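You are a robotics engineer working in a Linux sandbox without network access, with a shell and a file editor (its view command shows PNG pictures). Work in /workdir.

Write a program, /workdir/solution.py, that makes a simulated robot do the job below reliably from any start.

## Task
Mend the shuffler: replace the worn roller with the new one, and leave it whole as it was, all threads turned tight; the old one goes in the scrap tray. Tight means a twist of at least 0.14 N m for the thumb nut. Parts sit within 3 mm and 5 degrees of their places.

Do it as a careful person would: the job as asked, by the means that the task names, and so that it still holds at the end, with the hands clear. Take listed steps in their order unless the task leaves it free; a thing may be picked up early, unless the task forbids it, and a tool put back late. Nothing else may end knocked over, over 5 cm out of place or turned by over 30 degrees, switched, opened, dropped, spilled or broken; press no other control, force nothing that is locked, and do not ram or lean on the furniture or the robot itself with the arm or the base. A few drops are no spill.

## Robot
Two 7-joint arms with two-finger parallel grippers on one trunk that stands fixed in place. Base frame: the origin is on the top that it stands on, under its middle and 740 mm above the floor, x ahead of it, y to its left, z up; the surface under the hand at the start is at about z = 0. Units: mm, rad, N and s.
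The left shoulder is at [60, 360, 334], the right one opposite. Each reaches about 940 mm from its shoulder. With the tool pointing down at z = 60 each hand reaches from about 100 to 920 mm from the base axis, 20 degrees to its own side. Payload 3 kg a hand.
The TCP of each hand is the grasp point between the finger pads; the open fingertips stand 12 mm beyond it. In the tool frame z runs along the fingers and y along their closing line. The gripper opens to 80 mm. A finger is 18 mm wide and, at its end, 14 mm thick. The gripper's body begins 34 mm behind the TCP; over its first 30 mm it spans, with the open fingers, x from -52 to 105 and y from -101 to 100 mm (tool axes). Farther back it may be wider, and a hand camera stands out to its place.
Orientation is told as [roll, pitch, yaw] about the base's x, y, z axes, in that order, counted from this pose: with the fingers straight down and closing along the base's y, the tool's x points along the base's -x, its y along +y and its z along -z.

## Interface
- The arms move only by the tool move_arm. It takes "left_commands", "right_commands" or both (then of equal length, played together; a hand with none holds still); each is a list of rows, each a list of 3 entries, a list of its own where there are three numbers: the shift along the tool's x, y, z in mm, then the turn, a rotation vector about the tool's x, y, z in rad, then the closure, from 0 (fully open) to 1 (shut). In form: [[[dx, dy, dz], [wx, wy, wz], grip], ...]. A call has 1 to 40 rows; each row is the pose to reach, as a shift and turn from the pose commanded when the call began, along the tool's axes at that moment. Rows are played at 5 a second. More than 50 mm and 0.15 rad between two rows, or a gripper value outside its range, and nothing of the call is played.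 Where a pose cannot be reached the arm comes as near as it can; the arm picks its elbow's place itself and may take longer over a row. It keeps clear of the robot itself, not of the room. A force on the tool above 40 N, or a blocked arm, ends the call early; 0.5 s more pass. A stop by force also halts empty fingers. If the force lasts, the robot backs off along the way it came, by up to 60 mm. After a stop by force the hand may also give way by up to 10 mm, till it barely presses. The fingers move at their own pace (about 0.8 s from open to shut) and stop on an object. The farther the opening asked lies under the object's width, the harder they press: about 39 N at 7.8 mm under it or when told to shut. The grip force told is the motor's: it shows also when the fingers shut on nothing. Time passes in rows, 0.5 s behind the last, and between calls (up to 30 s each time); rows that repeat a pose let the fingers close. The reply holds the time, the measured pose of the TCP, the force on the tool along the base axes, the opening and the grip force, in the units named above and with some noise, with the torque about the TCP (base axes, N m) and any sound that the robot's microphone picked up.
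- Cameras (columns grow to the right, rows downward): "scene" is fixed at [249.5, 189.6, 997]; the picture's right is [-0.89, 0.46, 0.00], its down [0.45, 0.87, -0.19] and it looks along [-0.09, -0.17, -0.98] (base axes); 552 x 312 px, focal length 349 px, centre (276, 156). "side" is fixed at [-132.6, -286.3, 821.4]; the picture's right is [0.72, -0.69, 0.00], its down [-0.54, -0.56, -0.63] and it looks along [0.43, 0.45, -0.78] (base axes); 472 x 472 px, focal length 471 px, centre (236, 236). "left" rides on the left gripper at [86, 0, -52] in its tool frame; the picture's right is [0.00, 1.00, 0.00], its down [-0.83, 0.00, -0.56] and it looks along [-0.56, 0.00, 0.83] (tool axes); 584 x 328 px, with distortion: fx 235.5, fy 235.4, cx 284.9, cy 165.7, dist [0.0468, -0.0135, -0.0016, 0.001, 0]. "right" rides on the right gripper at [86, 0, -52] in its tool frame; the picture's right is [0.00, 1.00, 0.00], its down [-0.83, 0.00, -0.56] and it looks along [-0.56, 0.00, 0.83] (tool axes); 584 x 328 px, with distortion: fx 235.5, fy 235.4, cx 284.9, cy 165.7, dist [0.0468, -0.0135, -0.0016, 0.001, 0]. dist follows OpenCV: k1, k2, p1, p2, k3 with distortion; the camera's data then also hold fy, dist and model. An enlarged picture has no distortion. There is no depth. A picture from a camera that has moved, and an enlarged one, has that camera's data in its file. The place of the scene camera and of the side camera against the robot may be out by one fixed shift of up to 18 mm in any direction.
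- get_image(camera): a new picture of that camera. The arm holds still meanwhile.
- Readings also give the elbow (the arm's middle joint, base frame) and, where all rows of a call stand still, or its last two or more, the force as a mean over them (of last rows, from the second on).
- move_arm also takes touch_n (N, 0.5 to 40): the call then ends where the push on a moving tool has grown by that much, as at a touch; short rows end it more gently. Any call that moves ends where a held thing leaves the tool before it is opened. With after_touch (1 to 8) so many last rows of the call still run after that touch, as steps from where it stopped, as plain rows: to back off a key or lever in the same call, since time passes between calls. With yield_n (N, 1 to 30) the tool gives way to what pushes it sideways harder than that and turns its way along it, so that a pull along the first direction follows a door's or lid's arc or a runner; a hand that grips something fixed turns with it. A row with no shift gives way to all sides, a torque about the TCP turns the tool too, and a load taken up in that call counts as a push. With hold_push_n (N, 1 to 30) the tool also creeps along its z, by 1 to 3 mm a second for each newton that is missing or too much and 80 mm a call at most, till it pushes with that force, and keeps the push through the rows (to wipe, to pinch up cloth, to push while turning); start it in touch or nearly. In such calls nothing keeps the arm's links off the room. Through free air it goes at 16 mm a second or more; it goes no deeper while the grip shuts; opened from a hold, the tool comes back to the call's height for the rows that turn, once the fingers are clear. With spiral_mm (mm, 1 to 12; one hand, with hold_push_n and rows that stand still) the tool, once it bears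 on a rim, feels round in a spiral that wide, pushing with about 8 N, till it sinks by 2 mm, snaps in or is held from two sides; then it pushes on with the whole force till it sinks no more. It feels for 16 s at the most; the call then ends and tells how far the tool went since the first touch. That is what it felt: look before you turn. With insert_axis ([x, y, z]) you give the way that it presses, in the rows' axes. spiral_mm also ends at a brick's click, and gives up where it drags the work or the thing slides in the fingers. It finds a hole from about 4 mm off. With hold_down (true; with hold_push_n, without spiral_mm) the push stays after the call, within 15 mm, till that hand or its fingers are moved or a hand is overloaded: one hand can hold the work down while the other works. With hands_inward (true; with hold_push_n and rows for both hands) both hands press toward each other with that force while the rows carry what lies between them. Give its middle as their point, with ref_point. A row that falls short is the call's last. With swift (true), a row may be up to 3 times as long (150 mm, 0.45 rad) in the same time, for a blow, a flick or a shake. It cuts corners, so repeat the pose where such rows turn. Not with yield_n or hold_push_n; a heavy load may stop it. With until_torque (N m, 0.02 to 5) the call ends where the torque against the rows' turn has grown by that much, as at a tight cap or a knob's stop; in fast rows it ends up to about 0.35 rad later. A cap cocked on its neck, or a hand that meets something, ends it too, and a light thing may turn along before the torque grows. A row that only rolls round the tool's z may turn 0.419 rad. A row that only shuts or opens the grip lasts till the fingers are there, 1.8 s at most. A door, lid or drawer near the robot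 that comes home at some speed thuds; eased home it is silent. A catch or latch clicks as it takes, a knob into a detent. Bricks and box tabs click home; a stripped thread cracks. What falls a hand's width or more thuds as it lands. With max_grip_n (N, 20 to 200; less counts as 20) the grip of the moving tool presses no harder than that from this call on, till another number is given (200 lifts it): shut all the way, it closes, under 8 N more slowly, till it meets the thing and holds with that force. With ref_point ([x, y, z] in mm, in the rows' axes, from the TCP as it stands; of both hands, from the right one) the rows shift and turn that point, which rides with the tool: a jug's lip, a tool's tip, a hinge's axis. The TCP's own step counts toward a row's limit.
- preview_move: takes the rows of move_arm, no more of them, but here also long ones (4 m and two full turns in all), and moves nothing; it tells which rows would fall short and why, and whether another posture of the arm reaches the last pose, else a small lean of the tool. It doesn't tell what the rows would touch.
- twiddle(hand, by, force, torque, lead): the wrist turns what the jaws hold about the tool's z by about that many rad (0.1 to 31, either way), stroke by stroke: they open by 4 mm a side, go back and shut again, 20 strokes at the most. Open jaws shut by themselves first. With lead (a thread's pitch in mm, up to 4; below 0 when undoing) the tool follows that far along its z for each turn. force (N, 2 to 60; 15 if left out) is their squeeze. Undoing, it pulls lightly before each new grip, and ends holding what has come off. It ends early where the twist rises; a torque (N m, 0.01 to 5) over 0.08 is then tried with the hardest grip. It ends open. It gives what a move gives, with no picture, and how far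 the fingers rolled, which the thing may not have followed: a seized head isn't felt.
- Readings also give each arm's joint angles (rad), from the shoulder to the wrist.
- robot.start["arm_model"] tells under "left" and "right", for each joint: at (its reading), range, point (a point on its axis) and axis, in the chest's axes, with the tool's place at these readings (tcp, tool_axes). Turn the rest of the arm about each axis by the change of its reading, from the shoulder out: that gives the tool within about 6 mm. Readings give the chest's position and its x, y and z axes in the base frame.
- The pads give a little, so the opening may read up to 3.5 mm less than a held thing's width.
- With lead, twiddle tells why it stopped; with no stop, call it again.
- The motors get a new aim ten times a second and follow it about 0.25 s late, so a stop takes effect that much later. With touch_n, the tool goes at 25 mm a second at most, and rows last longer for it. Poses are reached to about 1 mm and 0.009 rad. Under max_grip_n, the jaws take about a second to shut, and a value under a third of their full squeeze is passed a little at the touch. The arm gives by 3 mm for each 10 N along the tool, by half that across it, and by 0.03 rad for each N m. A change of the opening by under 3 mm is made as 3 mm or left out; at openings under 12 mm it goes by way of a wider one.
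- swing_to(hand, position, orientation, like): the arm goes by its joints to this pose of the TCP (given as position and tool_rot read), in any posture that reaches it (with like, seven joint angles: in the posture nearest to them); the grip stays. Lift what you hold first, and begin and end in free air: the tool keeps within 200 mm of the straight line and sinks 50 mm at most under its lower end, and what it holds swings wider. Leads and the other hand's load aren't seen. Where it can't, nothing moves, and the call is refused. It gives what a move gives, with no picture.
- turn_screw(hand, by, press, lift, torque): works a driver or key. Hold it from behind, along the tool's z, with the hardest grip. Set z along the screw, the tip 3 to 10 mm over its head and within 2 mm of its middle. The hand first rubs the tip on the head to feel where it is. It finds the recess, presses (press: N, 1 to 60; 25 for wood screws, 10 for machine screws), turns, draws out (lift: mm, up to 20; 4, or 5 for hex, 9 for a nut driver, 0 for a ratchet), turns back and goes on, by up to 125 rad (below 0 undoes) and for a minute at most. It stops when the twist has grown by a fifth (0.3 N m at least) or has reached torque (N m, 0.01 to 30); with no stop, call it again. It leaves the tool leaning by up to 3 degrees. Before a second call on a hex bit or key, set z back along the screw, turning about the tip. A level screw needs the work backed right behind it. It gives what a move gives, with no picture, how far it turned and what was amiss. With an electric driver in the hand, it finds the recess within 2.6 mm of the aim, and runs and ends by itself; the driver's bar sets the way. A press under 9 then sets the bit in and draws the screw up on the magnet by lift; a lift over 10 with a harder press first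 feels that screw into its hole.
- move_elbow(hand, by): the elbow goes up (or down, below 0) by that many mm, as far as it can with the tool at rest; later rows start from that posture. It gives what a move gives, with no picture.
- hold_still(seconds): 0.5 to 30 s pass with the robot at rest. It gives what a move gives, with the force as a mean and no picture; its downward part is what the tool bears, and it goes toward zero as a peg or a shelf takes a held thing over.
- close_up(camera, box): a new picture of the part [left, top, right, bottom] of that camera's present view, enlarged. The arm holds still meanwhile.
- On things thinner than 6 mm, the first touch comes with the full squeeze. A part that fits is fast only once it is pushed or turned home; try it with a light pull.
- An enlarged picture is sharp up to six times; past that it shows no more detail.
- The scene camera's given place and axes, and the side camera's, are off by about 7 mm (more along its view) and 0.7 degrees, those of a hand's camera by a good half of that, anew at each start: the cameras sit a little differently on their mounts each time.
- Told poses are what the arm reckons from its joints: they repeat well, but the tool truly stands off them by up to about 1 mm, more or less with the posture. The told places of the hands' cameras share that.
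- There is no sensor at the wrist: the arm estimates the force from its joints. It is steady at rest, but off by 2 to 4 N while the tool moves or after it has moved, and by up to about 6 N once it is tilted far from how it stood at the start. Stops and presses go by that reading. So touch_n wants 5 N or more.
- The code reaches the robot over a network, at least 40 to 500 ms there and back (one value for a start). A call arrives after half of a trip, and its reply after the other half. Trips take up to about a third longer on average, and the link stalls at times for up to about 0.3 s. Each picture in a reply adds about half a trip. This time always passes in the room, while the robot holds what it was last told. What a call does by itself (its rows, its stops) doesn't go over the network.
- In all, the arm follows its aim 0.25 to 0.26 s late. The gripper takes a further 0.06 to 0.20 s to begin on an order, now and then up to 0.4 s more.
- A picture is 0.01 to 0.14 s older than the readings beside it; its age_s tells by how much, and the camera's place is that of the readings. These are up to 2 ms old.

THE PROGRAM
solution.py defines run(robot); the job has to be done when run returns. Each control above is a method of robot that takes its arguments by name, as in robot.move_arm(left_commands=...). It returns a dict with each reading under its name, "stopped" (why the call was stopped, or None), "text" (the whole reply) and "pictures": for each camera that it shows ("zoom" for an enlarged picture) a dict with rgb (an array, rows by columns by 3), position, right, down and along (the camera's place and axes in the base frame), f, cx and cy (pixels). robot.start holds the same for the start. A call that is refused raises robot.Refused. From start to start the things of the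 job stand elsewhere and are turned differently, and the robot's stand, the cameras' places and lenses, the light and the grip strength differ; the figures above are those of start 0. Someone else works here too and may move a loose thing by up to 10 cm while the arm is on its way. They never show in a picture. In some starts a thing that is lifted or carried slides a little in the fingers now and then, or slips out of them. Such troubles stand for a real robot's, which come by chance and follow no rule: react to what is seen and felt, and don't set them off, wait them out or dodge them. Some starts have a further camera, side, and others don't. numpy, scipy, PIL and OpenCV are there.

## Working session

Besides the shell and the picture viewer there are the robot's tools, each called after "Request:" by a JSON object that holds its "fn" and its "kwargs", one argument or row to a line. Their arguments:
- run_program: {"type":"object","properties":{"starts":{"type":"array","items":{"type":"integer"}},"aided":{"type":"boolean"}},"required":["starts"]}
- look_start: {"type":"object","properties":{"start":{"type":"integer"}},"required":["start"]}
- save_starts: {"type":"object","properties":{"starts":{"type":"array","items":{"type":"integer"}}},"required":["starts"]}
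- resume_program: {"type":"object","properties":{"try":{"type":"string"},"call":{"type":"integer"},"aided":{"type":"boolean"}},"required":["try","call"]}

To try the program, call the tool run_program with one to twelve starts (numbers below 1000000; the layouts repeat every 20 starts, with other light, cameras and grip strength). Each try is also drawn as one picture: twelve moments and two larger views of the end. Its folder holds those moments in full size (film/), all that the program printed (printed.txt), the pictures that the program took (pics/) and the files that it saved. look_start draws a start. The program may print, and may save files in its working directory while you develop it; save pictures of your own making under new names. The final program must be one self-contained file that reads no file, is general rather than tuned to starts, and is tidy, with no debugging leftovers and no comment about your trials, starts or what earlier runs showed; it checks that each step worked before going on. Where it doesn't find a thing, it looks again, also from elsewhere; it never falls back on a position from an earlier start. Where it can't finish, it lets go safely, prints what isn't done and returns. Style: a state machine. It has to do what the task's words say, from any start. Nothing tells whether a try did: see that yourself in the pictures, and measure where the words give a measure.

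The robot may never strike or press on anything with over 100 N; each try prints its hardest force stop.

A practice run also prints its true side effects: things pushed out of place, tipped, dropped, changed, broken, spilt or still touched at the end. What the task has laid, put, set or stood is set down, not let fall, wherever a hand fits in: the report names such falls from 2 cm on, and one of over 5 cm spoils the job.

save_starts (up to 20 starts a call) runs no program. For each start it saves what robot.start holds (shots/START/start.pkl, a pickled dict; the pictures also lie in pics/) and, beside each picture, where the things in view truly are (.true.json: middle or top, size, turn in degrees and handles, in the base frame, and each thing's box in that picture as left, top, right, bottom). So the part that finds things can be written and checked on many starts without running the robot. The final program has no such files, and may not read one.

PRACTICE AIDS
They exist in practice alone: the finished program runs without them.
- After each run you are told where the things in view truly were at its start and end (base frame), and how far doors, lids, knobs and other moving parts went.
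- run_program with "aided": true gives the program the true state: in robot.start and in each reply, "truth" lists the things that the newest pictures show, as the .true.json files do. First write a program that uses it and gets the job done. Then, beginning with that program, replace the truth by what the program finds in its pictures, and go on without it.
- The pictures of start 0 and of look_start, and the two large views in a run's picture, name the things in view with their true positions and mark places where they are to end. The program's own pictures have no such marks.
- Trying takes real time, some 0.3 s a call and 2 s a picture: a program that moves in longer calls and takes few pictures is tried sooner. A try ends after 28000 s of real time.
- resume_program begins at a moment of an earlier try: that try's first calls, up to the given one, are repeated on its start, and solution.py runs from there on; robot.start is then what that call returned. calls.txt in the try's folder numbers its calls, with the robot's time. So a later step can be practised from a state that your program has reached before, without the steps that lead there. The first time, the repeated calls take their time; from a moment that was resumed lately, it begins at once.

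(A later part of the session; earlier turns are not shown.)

Request:
{"fn": "run_program", "kwargs": {
  "starts": [7,16,18,4,15,3],
  "aided": true
}}

```text
start 7: the program ran to its end; ended at 49 s after 110 calls; force stops 0; side effects: none; picture: runs/011_start7/film.png
truly, at the start (base frame, mm): card shuffler middle [293.0, 104.0, 46.0], turned -68.0 degrees; card feeder middle [275.0, 147.0, 90.0], turned -68.0 degrees; feed roller middle [266.0, 171.0, 69.0], turned -68.0 degrees; new roller middle [107.0, 204.0, 19.0], turned -78.0 degrees; thumb nut middle [221.0, 126.0, 91.0], turned -68.0 degrees; thumb nut middle [329.0, 169.0, 91.0], turned -68.0 degrees; worn roller middle [285.0, 124.0, 69.0], turned -68.0 degrees; scrap tray top [255.0, -150.0, 4.0], turned -90.0 degrees; leaflet middle [516.0, 84.0, 133.0], turned -89.0 degrees
truly, at the end (base frame, mm): card shuffler middle [293.0, 104.0, 46.0], turned -68.0 degrees; card feeder middle [275.0, 147.0, 90.0], turned -68.0 degrees; feed roller middle [266.0, 171.0, 69.0], turned -68.0 degrees; new roller middle [107.0, 204.0, 19.0], turned -78.0 degrees; thumb nut middle [221.0, 126.0, 91.0], turned -68.0 degrees; thumb nut middle [329.0, 169.0, 91.0], turned -68.0 degrees; worn roller middle [285.0, 124.0, 69.0], turned -68.0 degrees; scrap tray top [255.0, -150.0, 4.0], turned -90.0 degrees; leaflet middle [516.0, 84.0, 133.0], turned -89.0 degrees
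   >> ['head pan, tilt: [-0.086, 1.086]']
   >> ['head pan, tilt: [-0.086, 1.086]']
   >> ['head pan, tilt: [-0.086, 1.086]']
   >> ['head pan, tilt: [-0.086, 1.086]']
   >> ['head pan, tilt: [-0.086, 1.086]']
   >> ['head pan, tilt: [-0.086, 1.086]']
   >> ['head pan, tilt: [-0.086, 1.086]']
   >> ['head pan, tilt: [-0.086, 1.086]']
   >> ['head pan, tilt: [-0.086, 1.086]']
   >> ['head pan, tilt: [-0.086, 1.086]']
   >> ['head pan, tilt: [-0.086, 1.086]']
   >> ['head pan, tilt: [-0.086, 1.086]']
   >> ['head pan, tilt: [-0.086, 1.086]']

start 16: the program ran to its end; ended at 40 s after 110 calls; force stops 0; side effects: none; picture: runs/011_start16/film.png
truly, at the start (base frame, mm): card shuffler middle [402.0, 170.0, 46.0], turned -117.0 degrees; card feeder middle [423.0, 211.0, 90.0], turned -117.0 degrees; feed roller middle [435.0, 234.0, 69.0], turned -117.0 degrees; new roller middle [171.0, 269.0, 19.0], turned -67.0 degrees; thumb nut middle [372.0, 238.0, 91.0], turned -117.0 degrees; thumb nut middle [475.0, 186.0, 91.0], turned -117.0 degrees; worn roller middle [412.0, 189.0, 69.0], turned -117.0 degrees; scrap tray top [305.0, -100.0, 4.0], turned -90.0 degrees; leaflet middle [645.0, 264.0, 133.0], turned -91.0 degrees; scrap tray middle [305.0, -100.0, 13.0], turned -90.0 degrees; roller rest middle [170.0, 270.0, 11.0], turned -67.0 degrees
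truly, at the end (base frame, mm): card shuffler middle [402.0, 170.0, 46.0], turned -117.0 degrees; card feeder middle [423.0, 211.0, 90.0], turned -117.0 degrees; feed roller middle [435.0, 234.0, 69.0], turned -117.0 degrees; new roller middle [171.0, 269.0, 19.0], turned -67.0 degrees; thumb nut middle [372.0, 238.0, 91.0], turned -117.0 degrees; thumb nut middle [475.0, 186.0, 91.0], turned -117.0 degrees; worn roller middle [412.0, 189.0, 69.0], turned -117.0 degrees; scrap tray top [305.0, -100.0, 4.0], turned -90.0 degrees; leaflet middle [645.0, 264.0, 133.0], turned -91.0 degrees; roller rest middle [170.0, 270.0, 11.0], turned -67.0 degrees

start 18: the program ran to its end; ended at 35 s after 110 calls; force stops 0; side effects: none; picture: runs/011_start18/film.png
truly, at the start (base frame, mm): card shuffler middle [308.0, 166.0, 46.0], turned -118.0 degrees; card feeder middle [330.0, 207.0, 90.0], turned -118.0 degrees; feed roller middle [342.0, 229.0, 69.0], turned -118.0 degrees; new roller middle [194.0, 418.0, 19.0], turned -118.0 degrees; thumb nut middle [279.0, 235.0, 91.0], turned -118.0 degrees; thumb nut middle [381.0, 180.0, 91.0], turned -118.0 degrees; worn roller middle [318.0, 185.0, 69.0], turned -118.0 degrees; scrap tray top [305.0, -50.0, 4.0], turned -90.0 degrees; leaflet middle [585.0, 95.0, 133.0], turned -105.0 degrees; roller rest middle [194.0, 418.0, 11.0], turned -118.0 degrees; scrap tray middle [305.0, -50.0, 13.0], turned -90.0 degrees
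truly, at the end (base frame, mm): card shuffler middle [308.0, 166.0, 46.0], turned -118.0 degrees; card feeder middle [330.0, 207.0, 90.0], turned -118.0 degrees; feed roller middle [342.0, 229.0, 69.0], turned -118.0 degrees; new roller middle [194.0, 418.0, 19.0], turned -118.0 degrees; thumb nut middle [279.0, 235.0, 91.0], turned -118.0 degrees; thumb nut middle [381.0, 180.0, 91.0], turned -118.0 degrees; worn roller middle [318.0, 185.0, 69.0], turned -118.0 degrees; scrap tray top [305.0, -50.0, 4.0], turned -90.0 degrees; leaflet middle [585.0, 95.0, 133.0], turned -105.0 degrees; roller rest middle [194.0, 418.0, 11.0], turned -118.0 degrees

start 4: the program ran to its end; ended at 65 s after 110 calls; force stops 0; side effects: none; picture: runs/011_start4/film.png
truly, at the start (base frame, mm): card shuffler middle [296.0, 141.0, 46.0], turned -113.0 degrees; card feeder middle [313.0, 183.0, 90.0], turned -113.0 degrees; feed roller middle [323.0, 207.0, 69.0], turned -113.0 degrees; new roller middle [196.0, 326.0, 19.0], turned -65.0 degrees; thumb nut middle [260.0, 207.0, 91.0], turned -113.0 degrees; thumb nut middle [367.0, 162.0, 91.0], turned -113.0 degrees; worn roller middle [304.0, 161.0, 69.0], turned -113.0 degrees; scrap tray top [305.0, -100.0, 4.0], turned -90.0 degrees; leaflet middle [598.0, 173.0, 133.0], turned -99.0 degrees; roller rest middle [196.0, 327.0, 11.0], turned -65.0 degrees
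truly, at the end (base frame, mm): card shuffler middle [296.0, 141.0, 46.0], turned -113.0 degrees; card feeder middle [313.0, 183.0, 90.0], turned -113.0 degrees; feed roller middle [323.0, 207.0, 69.0], turned -113.0 degrees; new roller middle [196.0, 326.0, 19.0], turned -65.0 degrees; thumb nut middle [260.0, 207.0, 91.0], turned -113.0 degrees; thumb nut middle [367.0, 162.0, 91.0], turned -113.0 degrees; worn roller middle [304.0, 161.0, 69.0], turned -113.0 degrees; scrap tray top [305.0, -100.0, 4.0], turned -90.0 degrees; leaflet middle [598.0, 173.0, 133.0], turned -99.0 degrees; roller rest middle [196.0, 327.0, 11.0], turned -65.0 degrees

start 15: the program ran to its end; ended at 64 s after 110 calls; force stops 0; side effects: none; picture: runs/011_start15/film.png
truly, at the start (base frame, mm): card shuffler middle [328.0, 75.0, 46.0], turned -73.0 degrees; card feeder middle [314.0, 119.0, 90.0], turned -73.0 degrees; feed roller middle [307.0, 143.0, 69.0], turned -73.0 degrees; new roller middle [193.0, 294.0, 19.0], turned -92.0 degrees; thumb nut middle [259.0, 103.0, 91.0], turned -73.0 degrees; thumb nut middle [370.0, 137.0, 91.0], turned -73.0 degrees; worn roller middle [321.0, 96.0, 69.0], turned -73.0 degrees; scrap tray top [305.0, -150.0, 4.0], turned -90.0 degrees; leaflet middle [586.0, 136.0, 133.0], turned -97.0 degrees; scrap tray middle [305.0, -150.0, 13.0], turned -90.0 degrees
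truly, at the end (base frame, mm): card shuffler middle [328.0, 75.0, 46.0], turned -73.0 degrees; card feeder middle [314.0, 119.0, 90.0], turned -73.0 degrees; feed roller middle [307.0, 143.0, 69.0], turned -73.0 degrees; new roller middle [193.0, 294.0, 19.0], turned -92.0 degrees; thumb nut middle [259.0, 103.0, 91.0], turned -73.0 degrees; thumb nut middle [370.0, 137.0, 91.0], turned -73.0 degrees; worn roller middle [321.0, 96.0, 69.0], turned -73.0 degrees; scrap tray top [305.0, -150.0, 4.0], turned -90.0 degrees; leaflet middle [586.0, 136.0, 133.0], turned -97.0 degrees; roller rest middle [193.0, 294.0, 11.0], turned -92.0 degrees

start 3: the program ran to its end; ended at 32 s after 110 calls; force stops 0; side effects: none; picture: runs/011_start3/film.png
truly, at the start (base frame, mm): card shuffler middle [228.0, 97.0, 46.0], turned -141.0 degrees; card feeder middle [264.0, 126.0, 90.0], turned -141.0 degrees; feed roller middle [283.0, 142.0, 69.0], turned -141.0 degrees; new roller middle [216.0, 288.0, 19.0], turned -70.0 degrees; thumb nut middle [228.0, 172.0, 91.0], turned -141.0 degrees; thumb nut middle [301.0, 82.0, 91.0], turned -141.0 degrees; worn roller middle [244.0, 111.0, 69.0], turned -141.0 degrees; scrap tray top [255.0, -200.0, 4.0], turned -90.0 degrees; leaflet middle [598.0, 137.0, 133.0], turned -92.0 degrees
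truly, at the end (base frame, mm): card shuffler middle [228.0, 97.0, 46.0], turned -141.0 degrees; card feeder middle [264.0, 126.0, 90.0], turned -141.0 degrees; feed roller middle [283.0, 142.0, 69.0], turned -141.0 degrees; new roller middle [216.0, 288.0, 19.0], turned -70.0 degrees; thumb nut middle [228.0, 172.0, 91.0], turned -141.0 degrees; thumb nut middle [301.0, 82.0, 91.0], turned -141.0 degrees; worn roller middle [244.0, 111.0, 69.0], turned -141.0 degrees; scrap tray top [255.0, -200.0, 4.0], turned -90.0 degrees; leaflet middle [598.0, 137.0, 133.0], turned -92.0 degrees; roller rest middle [216.0, 289.0, 11.0], turned -70.0 degrees
```

```bash
cd /workdir && for s in 7 16 18 4 15 3; do echo == $s; grep -E "^[rl] " runs/011_start$s/log.txt | sed 's/  */ /g' | awk '{n=0; for(i=4;i<=NF;i++) if($i=="OK"||$i~/^1:/||$i~/\*/) n++; if(n>0) print}'; done; head -12 runs/011_start7/log.txt
```

```text
== 7
r -78 0.00 1,2,3:arm:54 1,2,3:body:9 3:body:44 3:body:6 OK OK
r 102 0.00 OK OK 1,2,3:arm:47 1,2,3:arm:80 1,2,3:arm:106 1,2,3:arm:122
l -78 0.00 1,2,3:joint 2, 4 at its end (1 is at the shoulder):178 1,2,3:joint 2, 4 at its end (1 is at the shoulder):130 2,3:joint 2, 4 at its end (1 is at the shoulder):31 3:body:8 OK OK
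l 102 0.00 2,3:joint 2, 4, 7 at its end (1 is at the shoulder):45* 1,2,3:joint 2, 4 at its end (1 is at the shoulder):130* 1,2,3:joint 4 at its end (1 is at the shoulder):153 1,2,3:body:159 1,2,3:body:166 1,2,3:body:168
== 16
r -67 0.00 1,2,3:arm:59 1,2,3:arm:12 3:body:44 3:body:33 3:body:3 OK
r 113 0.00 OK 2,3:arm:76 1,2,3:arm:48 1,2,3:arm:80 1,2,3:arm:113 1,2,3:arm:134
l -67 0.00 1,2,3:joint 4 at its end (1 is at the shoulder):130 1,2,3:joint 2, 4 at its end (1 is at the shoulder):79 2,3:joint 2, 4 at its end (1 is at the shoulder):61 3:body:32 3:body:5 OK
== 18
r -28 0.00 1,2,3:arm:133 1,2,3:arm:87 1,2,3:arm:29 2,3:arm:61 OK OK
l -28 -0.22 1,2,3:body:123 1,2,3:joint 2, 4 at its end (1 is at the shoulder):34 2,3:body:34 OK OK OK
l -28 0.00 1,2,3:body:143 1,2,3:body:97 1,2,3:body:17 2,3:body:33 OK OK
l -118 0.00 2,3:joint 2, 4 at its end (1 is at the shoulder):93* 1,2,3:body:80 1,2,3:body:91 1,2,3:body:93 1,2,3:body:93 1,2,3:body:90
l 62 0.00 1,2,3:body:121 1,2,3:body:92 2,3:joint 2, 4 at its end (1 is at the shoulder):93 3:body:19 OK OK
== 4
r 25 0.22 2,3:body:50 2,3:body:14 3:body:39 3:body:11 OK OK
r 205 -0.22 OK 2,3:body:17 2,3:body:50 2,3:body:67 2,3:body:85 1,2,3:body:7
l 25 -0.22 1,2,3:body:146 1,2,3:body:104 1,2,3:body:37 2,3:body:27 3:body:30 OK
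l 25 0.00 1,2,3:body:132 1,2,3:body:77 2,3:body:89 3:body:42 3:body:5 OK
l 25 0.22 1,2,3:joint 2, 4 at its end (1 is at the shoulder):105 1,2,3:joint 2, 4 at its end (1 is at the shoulder):12 2,3:body:32 3:body:9 OK OK
l 205 -0.22 2,3:body:32* 1,2,3:joint 2, 4 at its end (1 is at the shoulder):6 1,2,3:body:70 1,2,3:body:86 1,2,3:body:95 1,2,3:body:98
== 15
r -2 -0.22 1,2,3:arm:77 1,2,3:arm:34 2,3:arm:85 2,3:arm:11 3:body:9 OK
r -2 0.00 1,2,3:arm:45 2,3:arm:73 2,3:body:12 3:body:35 OK OK
r -2 0.22 2,3:arm:91 2,3:body:37 2,3:body:3 3:body:14 OK OK
r 178 -0.22 OK 3:body:30 2,3:arm:92 1,2,3:arm:30 2,3:body:89 1,2,3:arm:83
r 178 0.00 OK 2,3:arm:68 1,2,3:arm:54 1,2,3:arm:91 1,2,3:arm:121 1,2,3:arm:141
r 178 0.22 2:arm:61* 1,2,3:arm:23 1,2,3:arm:74 1,2,3:arm:109 1,2,3:arm:136 1,2,3:arm:155
l -2 -0.22 1,2,3:body:141 1,2,3:body:86 2,3:body:78 3:body:50 3:body:11 OK
l -2 0.00 1,2,3:body:138 1,2,3:body:75 2,3:body:55 3:body:38 OK OK
l -2 0.22 1,2,3:joint 2, 4 at its end (1 is at the shoulder):130 1,2,3:joint 2, 4 at its end (1 is at the shoulder):36 2,3:joint 2, 4 at its end (1 is at the shoulder):14 3:body:17 OK OK
l 178 -0.22 1,2,3:body:60* 1,2,3:joint 2, 4 at its end (1 is at the shoulder):69 1,2,3:body:160 1,2,3:body:124 1,2,3:body:142 1,2,3:body:153
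l 178 0.00 1,2,3:body:49* 1,2,3:body:74 1,2,3:body:142 1,2,3:body:168 1,2,3:body:187 1,2,3:body:199
l 178 0.22 1,2,3:body:37* 1,2,3:body:67 1,2,3:body:124 1,2,3:body:149 1,2,3:body:168 1,2,3:body:181
== 3
r 20 -0.22 1,2,3:arm:50 1,2,3:arm:21 2,3:arm:97 2:arm:36 1,2:far:23* 1,2,3:far:51
r 20 0.00 2,3:arm:97 2,3:arm:33* OK OK OK 1,2:far:9*
r 20 0.22 2,3:body:26 OK OK OK OK OK
r 200 -0.22 OK OK 2,3:body:27 2,3:body:47 2,3:body:66 2,3:body:78
r 200 0.00 OK 2,3:arm:32 1,2,3:arm:4 1,2,3:arm:9 2,3:body:82 1,2,3:body:4
r 200 0.22 2,3:arm:85* 1,2,3:arm:6 1,2,3:arm:60 1,2,3:arm:87 1,2,3:arm:110 1,2,3:arm:125
r -70 0.00 1,2,3:arm:59 1,2,3:arm:22 OK OK OK OK
r 110 0.00 OK 2,3:arm:33 1,2,3:arm:24 1,2,3:arm:65 1,2,3:arm:101 1,2,3:arm:115
l 20 -0.22 1,2,3:body:131 1,2,3:body:79 2,3:joint 4 at its end (1 is at the shoulder):85 OK OK OK
l 20 0.00 1,2,3:joint 4 at its end (1 is at the shoulder):115 1,2,3:body:43 2,3:joint 4 at its end (1 is at the shoulder):35* OK OK OK
l 20 0.22 1,2,3:joint 2, 4 at its end (1 is at the shoulder):71 2,3:joint 2, 4 at its end (1 is at the shoulder):61* OK OK OK OK
l 200 -0.22 OK 2,3:joint 2, 4 at its end (1 is at the shoulder):61* 1,2,3:joint 2, 4 at its end (1 is at the shoulder):25 1,2,3:joint 2, 4 at its end (1 is at the shoulder):57 1,2,3:body:73 1,2,3:body:72
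l 200 0.00 2,3:joint 4 at its end (1 is at the shoulder):35* 1,2,3:body:43* 1,2,3:joint 2, 4 at its end (1 is at the shoulder):94 1,2,3:body:116 1,2,3:body:127 1,2,3:body:133
l 200 0.22 2,3:joint 4 at its end (1 is at the shoulder):85* 1,2,3:body:100* 1,2,3:body:136 1,2,3:body:149 1,2,3:body:159 1,2,3:body:165
l -70 0.00 1,2,3:body:95 1,2,3:body:37* 2,3:joint 2, 4 at its end (1 is at the shoulder):34* OK OK OK
l 110 0.00 2,3:joint 2, 4 at its end (1 is at the shoulder):34* 1,2,3:body:37 1,2,3:body:74 1,2,3:body:82 1,2,3:joint 2, 4 at its end (1 is at the shoulder):75 1,2,3:joint 4 at its end (1 is at the shoulder):75
 [522.5, 385.1, 400.5] [-0.065, -0.298, 0.009, 2.217, 0.003, 1.223, -0.056] [46.0, 358.2, 660.0] None
 [420.3, 559.4, 399.4] [-0.3, -0.469, -0.176, 2.363, -0.086, 1.239, 0.075] [-11.1, 352.9, 652.9] None
 [250.5, 719.4, 400.3] [-0.606, -0.522, -0.405, 2.368, -0.208, 1.265, 0.199] [-34.0, 335.1, 645.9] None
 [60.3, 768.5, 400.1] [-0.869, -0.576, -0.586, 2.356, -0.316, 1.297, 0.281] [-49.0, 301.9, 636.9] None
 [-140.5, 709.6, 400.3] [-1.192, -0.686, -0.728, 2.36, -0.443, 1.353, 0.407] [-46.9, 238.0, 617.9] None
 [522.1, -92.4, 400.3] [0.429, -0.082, 0.093, 1.988, 0.009, 1.236, 0.518] [107.9, -330.1, 655.9] None
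 [429.5, -400.2, 399.9] [0.232, -0.62, -0.284, 2.463, -0.166, 1.279, -0.25] [-50.8, -410.1, 637.0] None
 [380.2, 50.0, 299.7] [0.73, -0.047, 0.176, 2.211, 0.014, 0.977, -0.4] [100.0, -304.9, 653.0] None
r   12 -0.22   1,2,3:arm:43   1,2,3:arm:33     2,3:arm:91    2,3:body:72    2,3:body:61     2,3:arm:43
r   12  0.00    2,3:body:68    2,3:body:59    2,3:body:51    2,3:body:39    2,3:body:20     2,3:body:9
r   12  0.22    2,3:body:33    2,3:body:29    2,3:body:19     2,3:body:3      3:body:31      3:body:22
r  192 -0.22    2,3:body:19    2,3:body:29    2,3:body:33    2,3:body:34    2,3:body:17  1,2,3:body:11
```

```bash
mkdir -p /workdir/src && cd /workdir && python3 - <<'EOF'
import pickle,numpy as np
for f in ['runs/004_start0/d0.pkl','runs/010_start4/s1.pkl','runs/010_start4/scene.pkl','runs/010_start7/scene.pkl']:
    p=pickle.load(open(f,'rb'))
    print(f,{k:(v if k not in('rgb','truth') else (v.shape if k=='rgb' else len(v or []))) for k,v in p.items()})
for s in range(20):
    d=pickle.load(open(f'shots/{s}/start.pkl','rb'))
    print(s,[(k,p['rgb'].shape[:2],round(p['f']),'dist' in p) for k,p in d['pictures'].items()], np.round(d['pictures']['right']['position']-np.array(d['right_position']),1), np.round(d['pictures']['right']['along'],2))
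EOF
python3 - <<'EOF'
import cv2,numpy as np,glob
ims=[]
for s in (0,2,5,9,11,13):
    im=cv2.imread(f'/workdir/shots/{s}/pics/000_side.png'); ims.append(cv2.resize(im,(520,520)))
cv2.imwrite('/workdir/v/a.png',np.vstack([np.hstack(ims[:3]),np.hstack(ims[3:])]))
EOF
```

```text
runs/004_start0/d0.pkl {'position': array([315.4, 104.4, 254.3]), 'right': array([-0.9949, -0.1015, -0.0041]), 'down': array([-0.0862,  0.8214,  0.5638]), 'along': array([-0.0539,  0.5612, -0.8259]), 'f': 363.8, 'cx': 292.9, 'cy': 235.7, 'age_s': 0.11, 'rgb': (327, 584, 3), 'tool': ([305.9, 190.3, 202.9], [-0.003, -0.002, 1.674]), 'truth': 11}
runs/010_start4/s1.pkl {'position': array([ 311.6, -213.8,  474.5]), 'right': array([-0.9622,  0.2723,  0.0019]), 'down': array([0.2611, 0.9204, 0.2911]), 'along': array([ 0.0775,  0.2806, -0.9567]), 'f': 235.5, 'cx': 284.9, 'cy': 165.7, 'fy': 235.4, 'dist': array([ 0.0468, -0.0135, -0.0016,  0.001 ,  0.    ]), 'model': 'radial', 'age_s': 0.018, 'rgb': (328, 584, 3), 'truth': 9}
runs/010_start4/scene.pkl {'position': array([162.6, 102.7, 999.1]), 'right': array([ 0.3337, -0.9427,  0.    ]), 'down': array([-0.9394, -0.3326, -0.0835]), 'along': array([ 0.0787,  0.0279, -0.9965]), 'f': 297.8, 'cx': 276.0, 'cy': 156.0, 'age_s': 0.081, 'rgb': (312, 552, 3), 'truth': 8}
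runs/010_start7/scene.pkl {'position': array([-84.1,  -6.5, 870.9]), 'right': array([-0.0852, -0.9964,  0.    ]), 'down': array([-0.8814,  0.0754, -0.4664]), 'along': array([ 0.4647, -0.0398, -0.8846]), 'f': 228.6, 'cx': 276.0, 'cy': 156.0, 'age_s': 0.041, 'rgb': (312, 552, 3), 'truth': 8}
0 [('scene', (312, 552), 349, False), ('right', (328, 584), 236, True), ('left', (328, 584), 236, True), ('side', (472, 472), 471, False)] [-86.2   0.4  51.2] [ 0.56 -0.   -0.83]
1 [('scene', (312, 552), 377, False), ('right', (328, 584), 236, True), ('left', (328, 584), 236, True), ('side', (472, 472), 563, False)] [-86.9   0.3  51.1] [ 0.56  0.   -0.83]
2 [('scene', (312, 552), 417, False), ('right', (328, 584), 236, True), ('left', (328, 584), 236, True), ('side', (472, 472), 648, False)] [-87.    0.3  51.1] [ 0.56 -0.   -0.83]
3 [('scene', (312, 552), 408, False), ('right', (328, 584), 236, True), ('left', (328, 584), 236, True), ('side', (472, 472), 501, False)] [-86.4   0.3  50.9] [ 0.56  0.   -0.83]
4 [('scene', (312, 552), 298, False), ('right', (328, 584), 236, True), ('left', (328, 584), 236, True), ('side', (472, 472), 648, False)] [-86.7   0.5  51.3] [ 0.56 -0.   -0.83]
5 [('scene', (312, 552), 395, False), ('right', (328, 584), 236, True), ('left', (328, 584), 236, True), ('side', (472, 472), 545, False)] [-86.6   0.7  51.1] [ 0.56  0.   -0.83]
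6 [('scene', (312, 552), 427, False), ('right', (328, 584), 236, True), ('left', (328, 584), 236, True), ('side', (472, 472), 551, False)] [-86.3  -0.7  51.1] [ 0.56 -0.   -0.83]
7 [('scene', (312, 552), 229, False), ('right', (328, 584), 236, True), ('left', (328, 584), 236, True), ('side', (472, 472), 608, False)] [-86.5   0.8  51. ] [ 0.56  0.   -0.83]
8 [('scene', (312, 552), 412, False), ('right', (328, 584), 236, True), ('left', (328, 584), 236, True), ('side', (472, 472), 483, False)] [-87.   -0.1  50.9] [ 0.56  0.   -0.83]
9 [('scene', (312, 552), 356, False), ('right', (328, 584), 236, True), ('left', (328, 584), 236, True), ('side', (472, 472), 486, False)] [-85.8  -0.2  51.4] [ 0.56  0.   -0.83]
10 [('scene', (312, 552), 372, False), ('right', (328, 584), 236, True), ('left', (328, 584), 236, True), ('side', (472, 472), 648, False)] [-86.3  -0.3  51.4] [ 0.56  0.   -0.83]
11 [('scene', (312, 552), 374, False), ('right', (328, 584), 236, True), ('left', (328, 584), 236, True), ('side', (472, 472), 648, False)] [-88.    0.4  49.8] [ 0.56  0.   -0.83]
12 [('scene', (312, 552), 351, False), ('right', (328, 584), 236, True), ('left', (328, 584), 236, True), ('side', (472, 472), 648, False)] [-86.2  -0.2  51.2] [ 0.56  0.   -0.83]
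13 [('scene', (312, 552), 381, False), ('right', (328, 584), 236, True), ('left', (328, 584), 236, True), ('side', (472, 472), 648, False)] [-86.9   0.2  51.2] [ 0.56 -0.   -0.83]
14 [('scene', (312, 552), 426, False), ('right', (328, 584), 236, True), ('left', (328, 584), 236, True), ('side', (472, 472), 613, False)] [-85.7  -0.1  51.1] [ 0.56 -0.   -0.83]
15 [('scene', (312, 552), 296, False), ('right', (328, 584), 236, True), ('left', (328, 584), 236, True), ('side', (472, 472), 648, False)] [-86.5  -0.6  51.2] [ 0.56  0.   -0.83]
16 [('scene', (312, 552), 357, False), ('right', (328, 584), 236, True), ('left', (328, 584), 236, True), ('side', (472, 472), 532, False)] [-86.6  -0.6  51.5] [ 0.56  0.   -0.83]
17 [('scene', (312, 552), 301, False), ('right', (328, 584), 236, True), ('left', (328, 584), 236, True), ('side', (472, 472), 590, False)] [-86.2   0.3  50.2] [ 0.56  0.   -0.83]
18 [('scene', (312, 552), 429, False), ('right', (328, 584), 236, True), ('left', (328, 584), 236, True), ('side', (472, 472), 533, False)] [-86.4  -0.6  51. ] [ 0.56 -0.   -0.83]
19 [('scene', (312, 552), 364, False), ('right', (328, 584), 236, True), ('left', (328, 584), 236, True), ('side', (472, 472), 564, False)] [-86.6   0.4  51.3] [ 0.56  0.   -0.83]
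```

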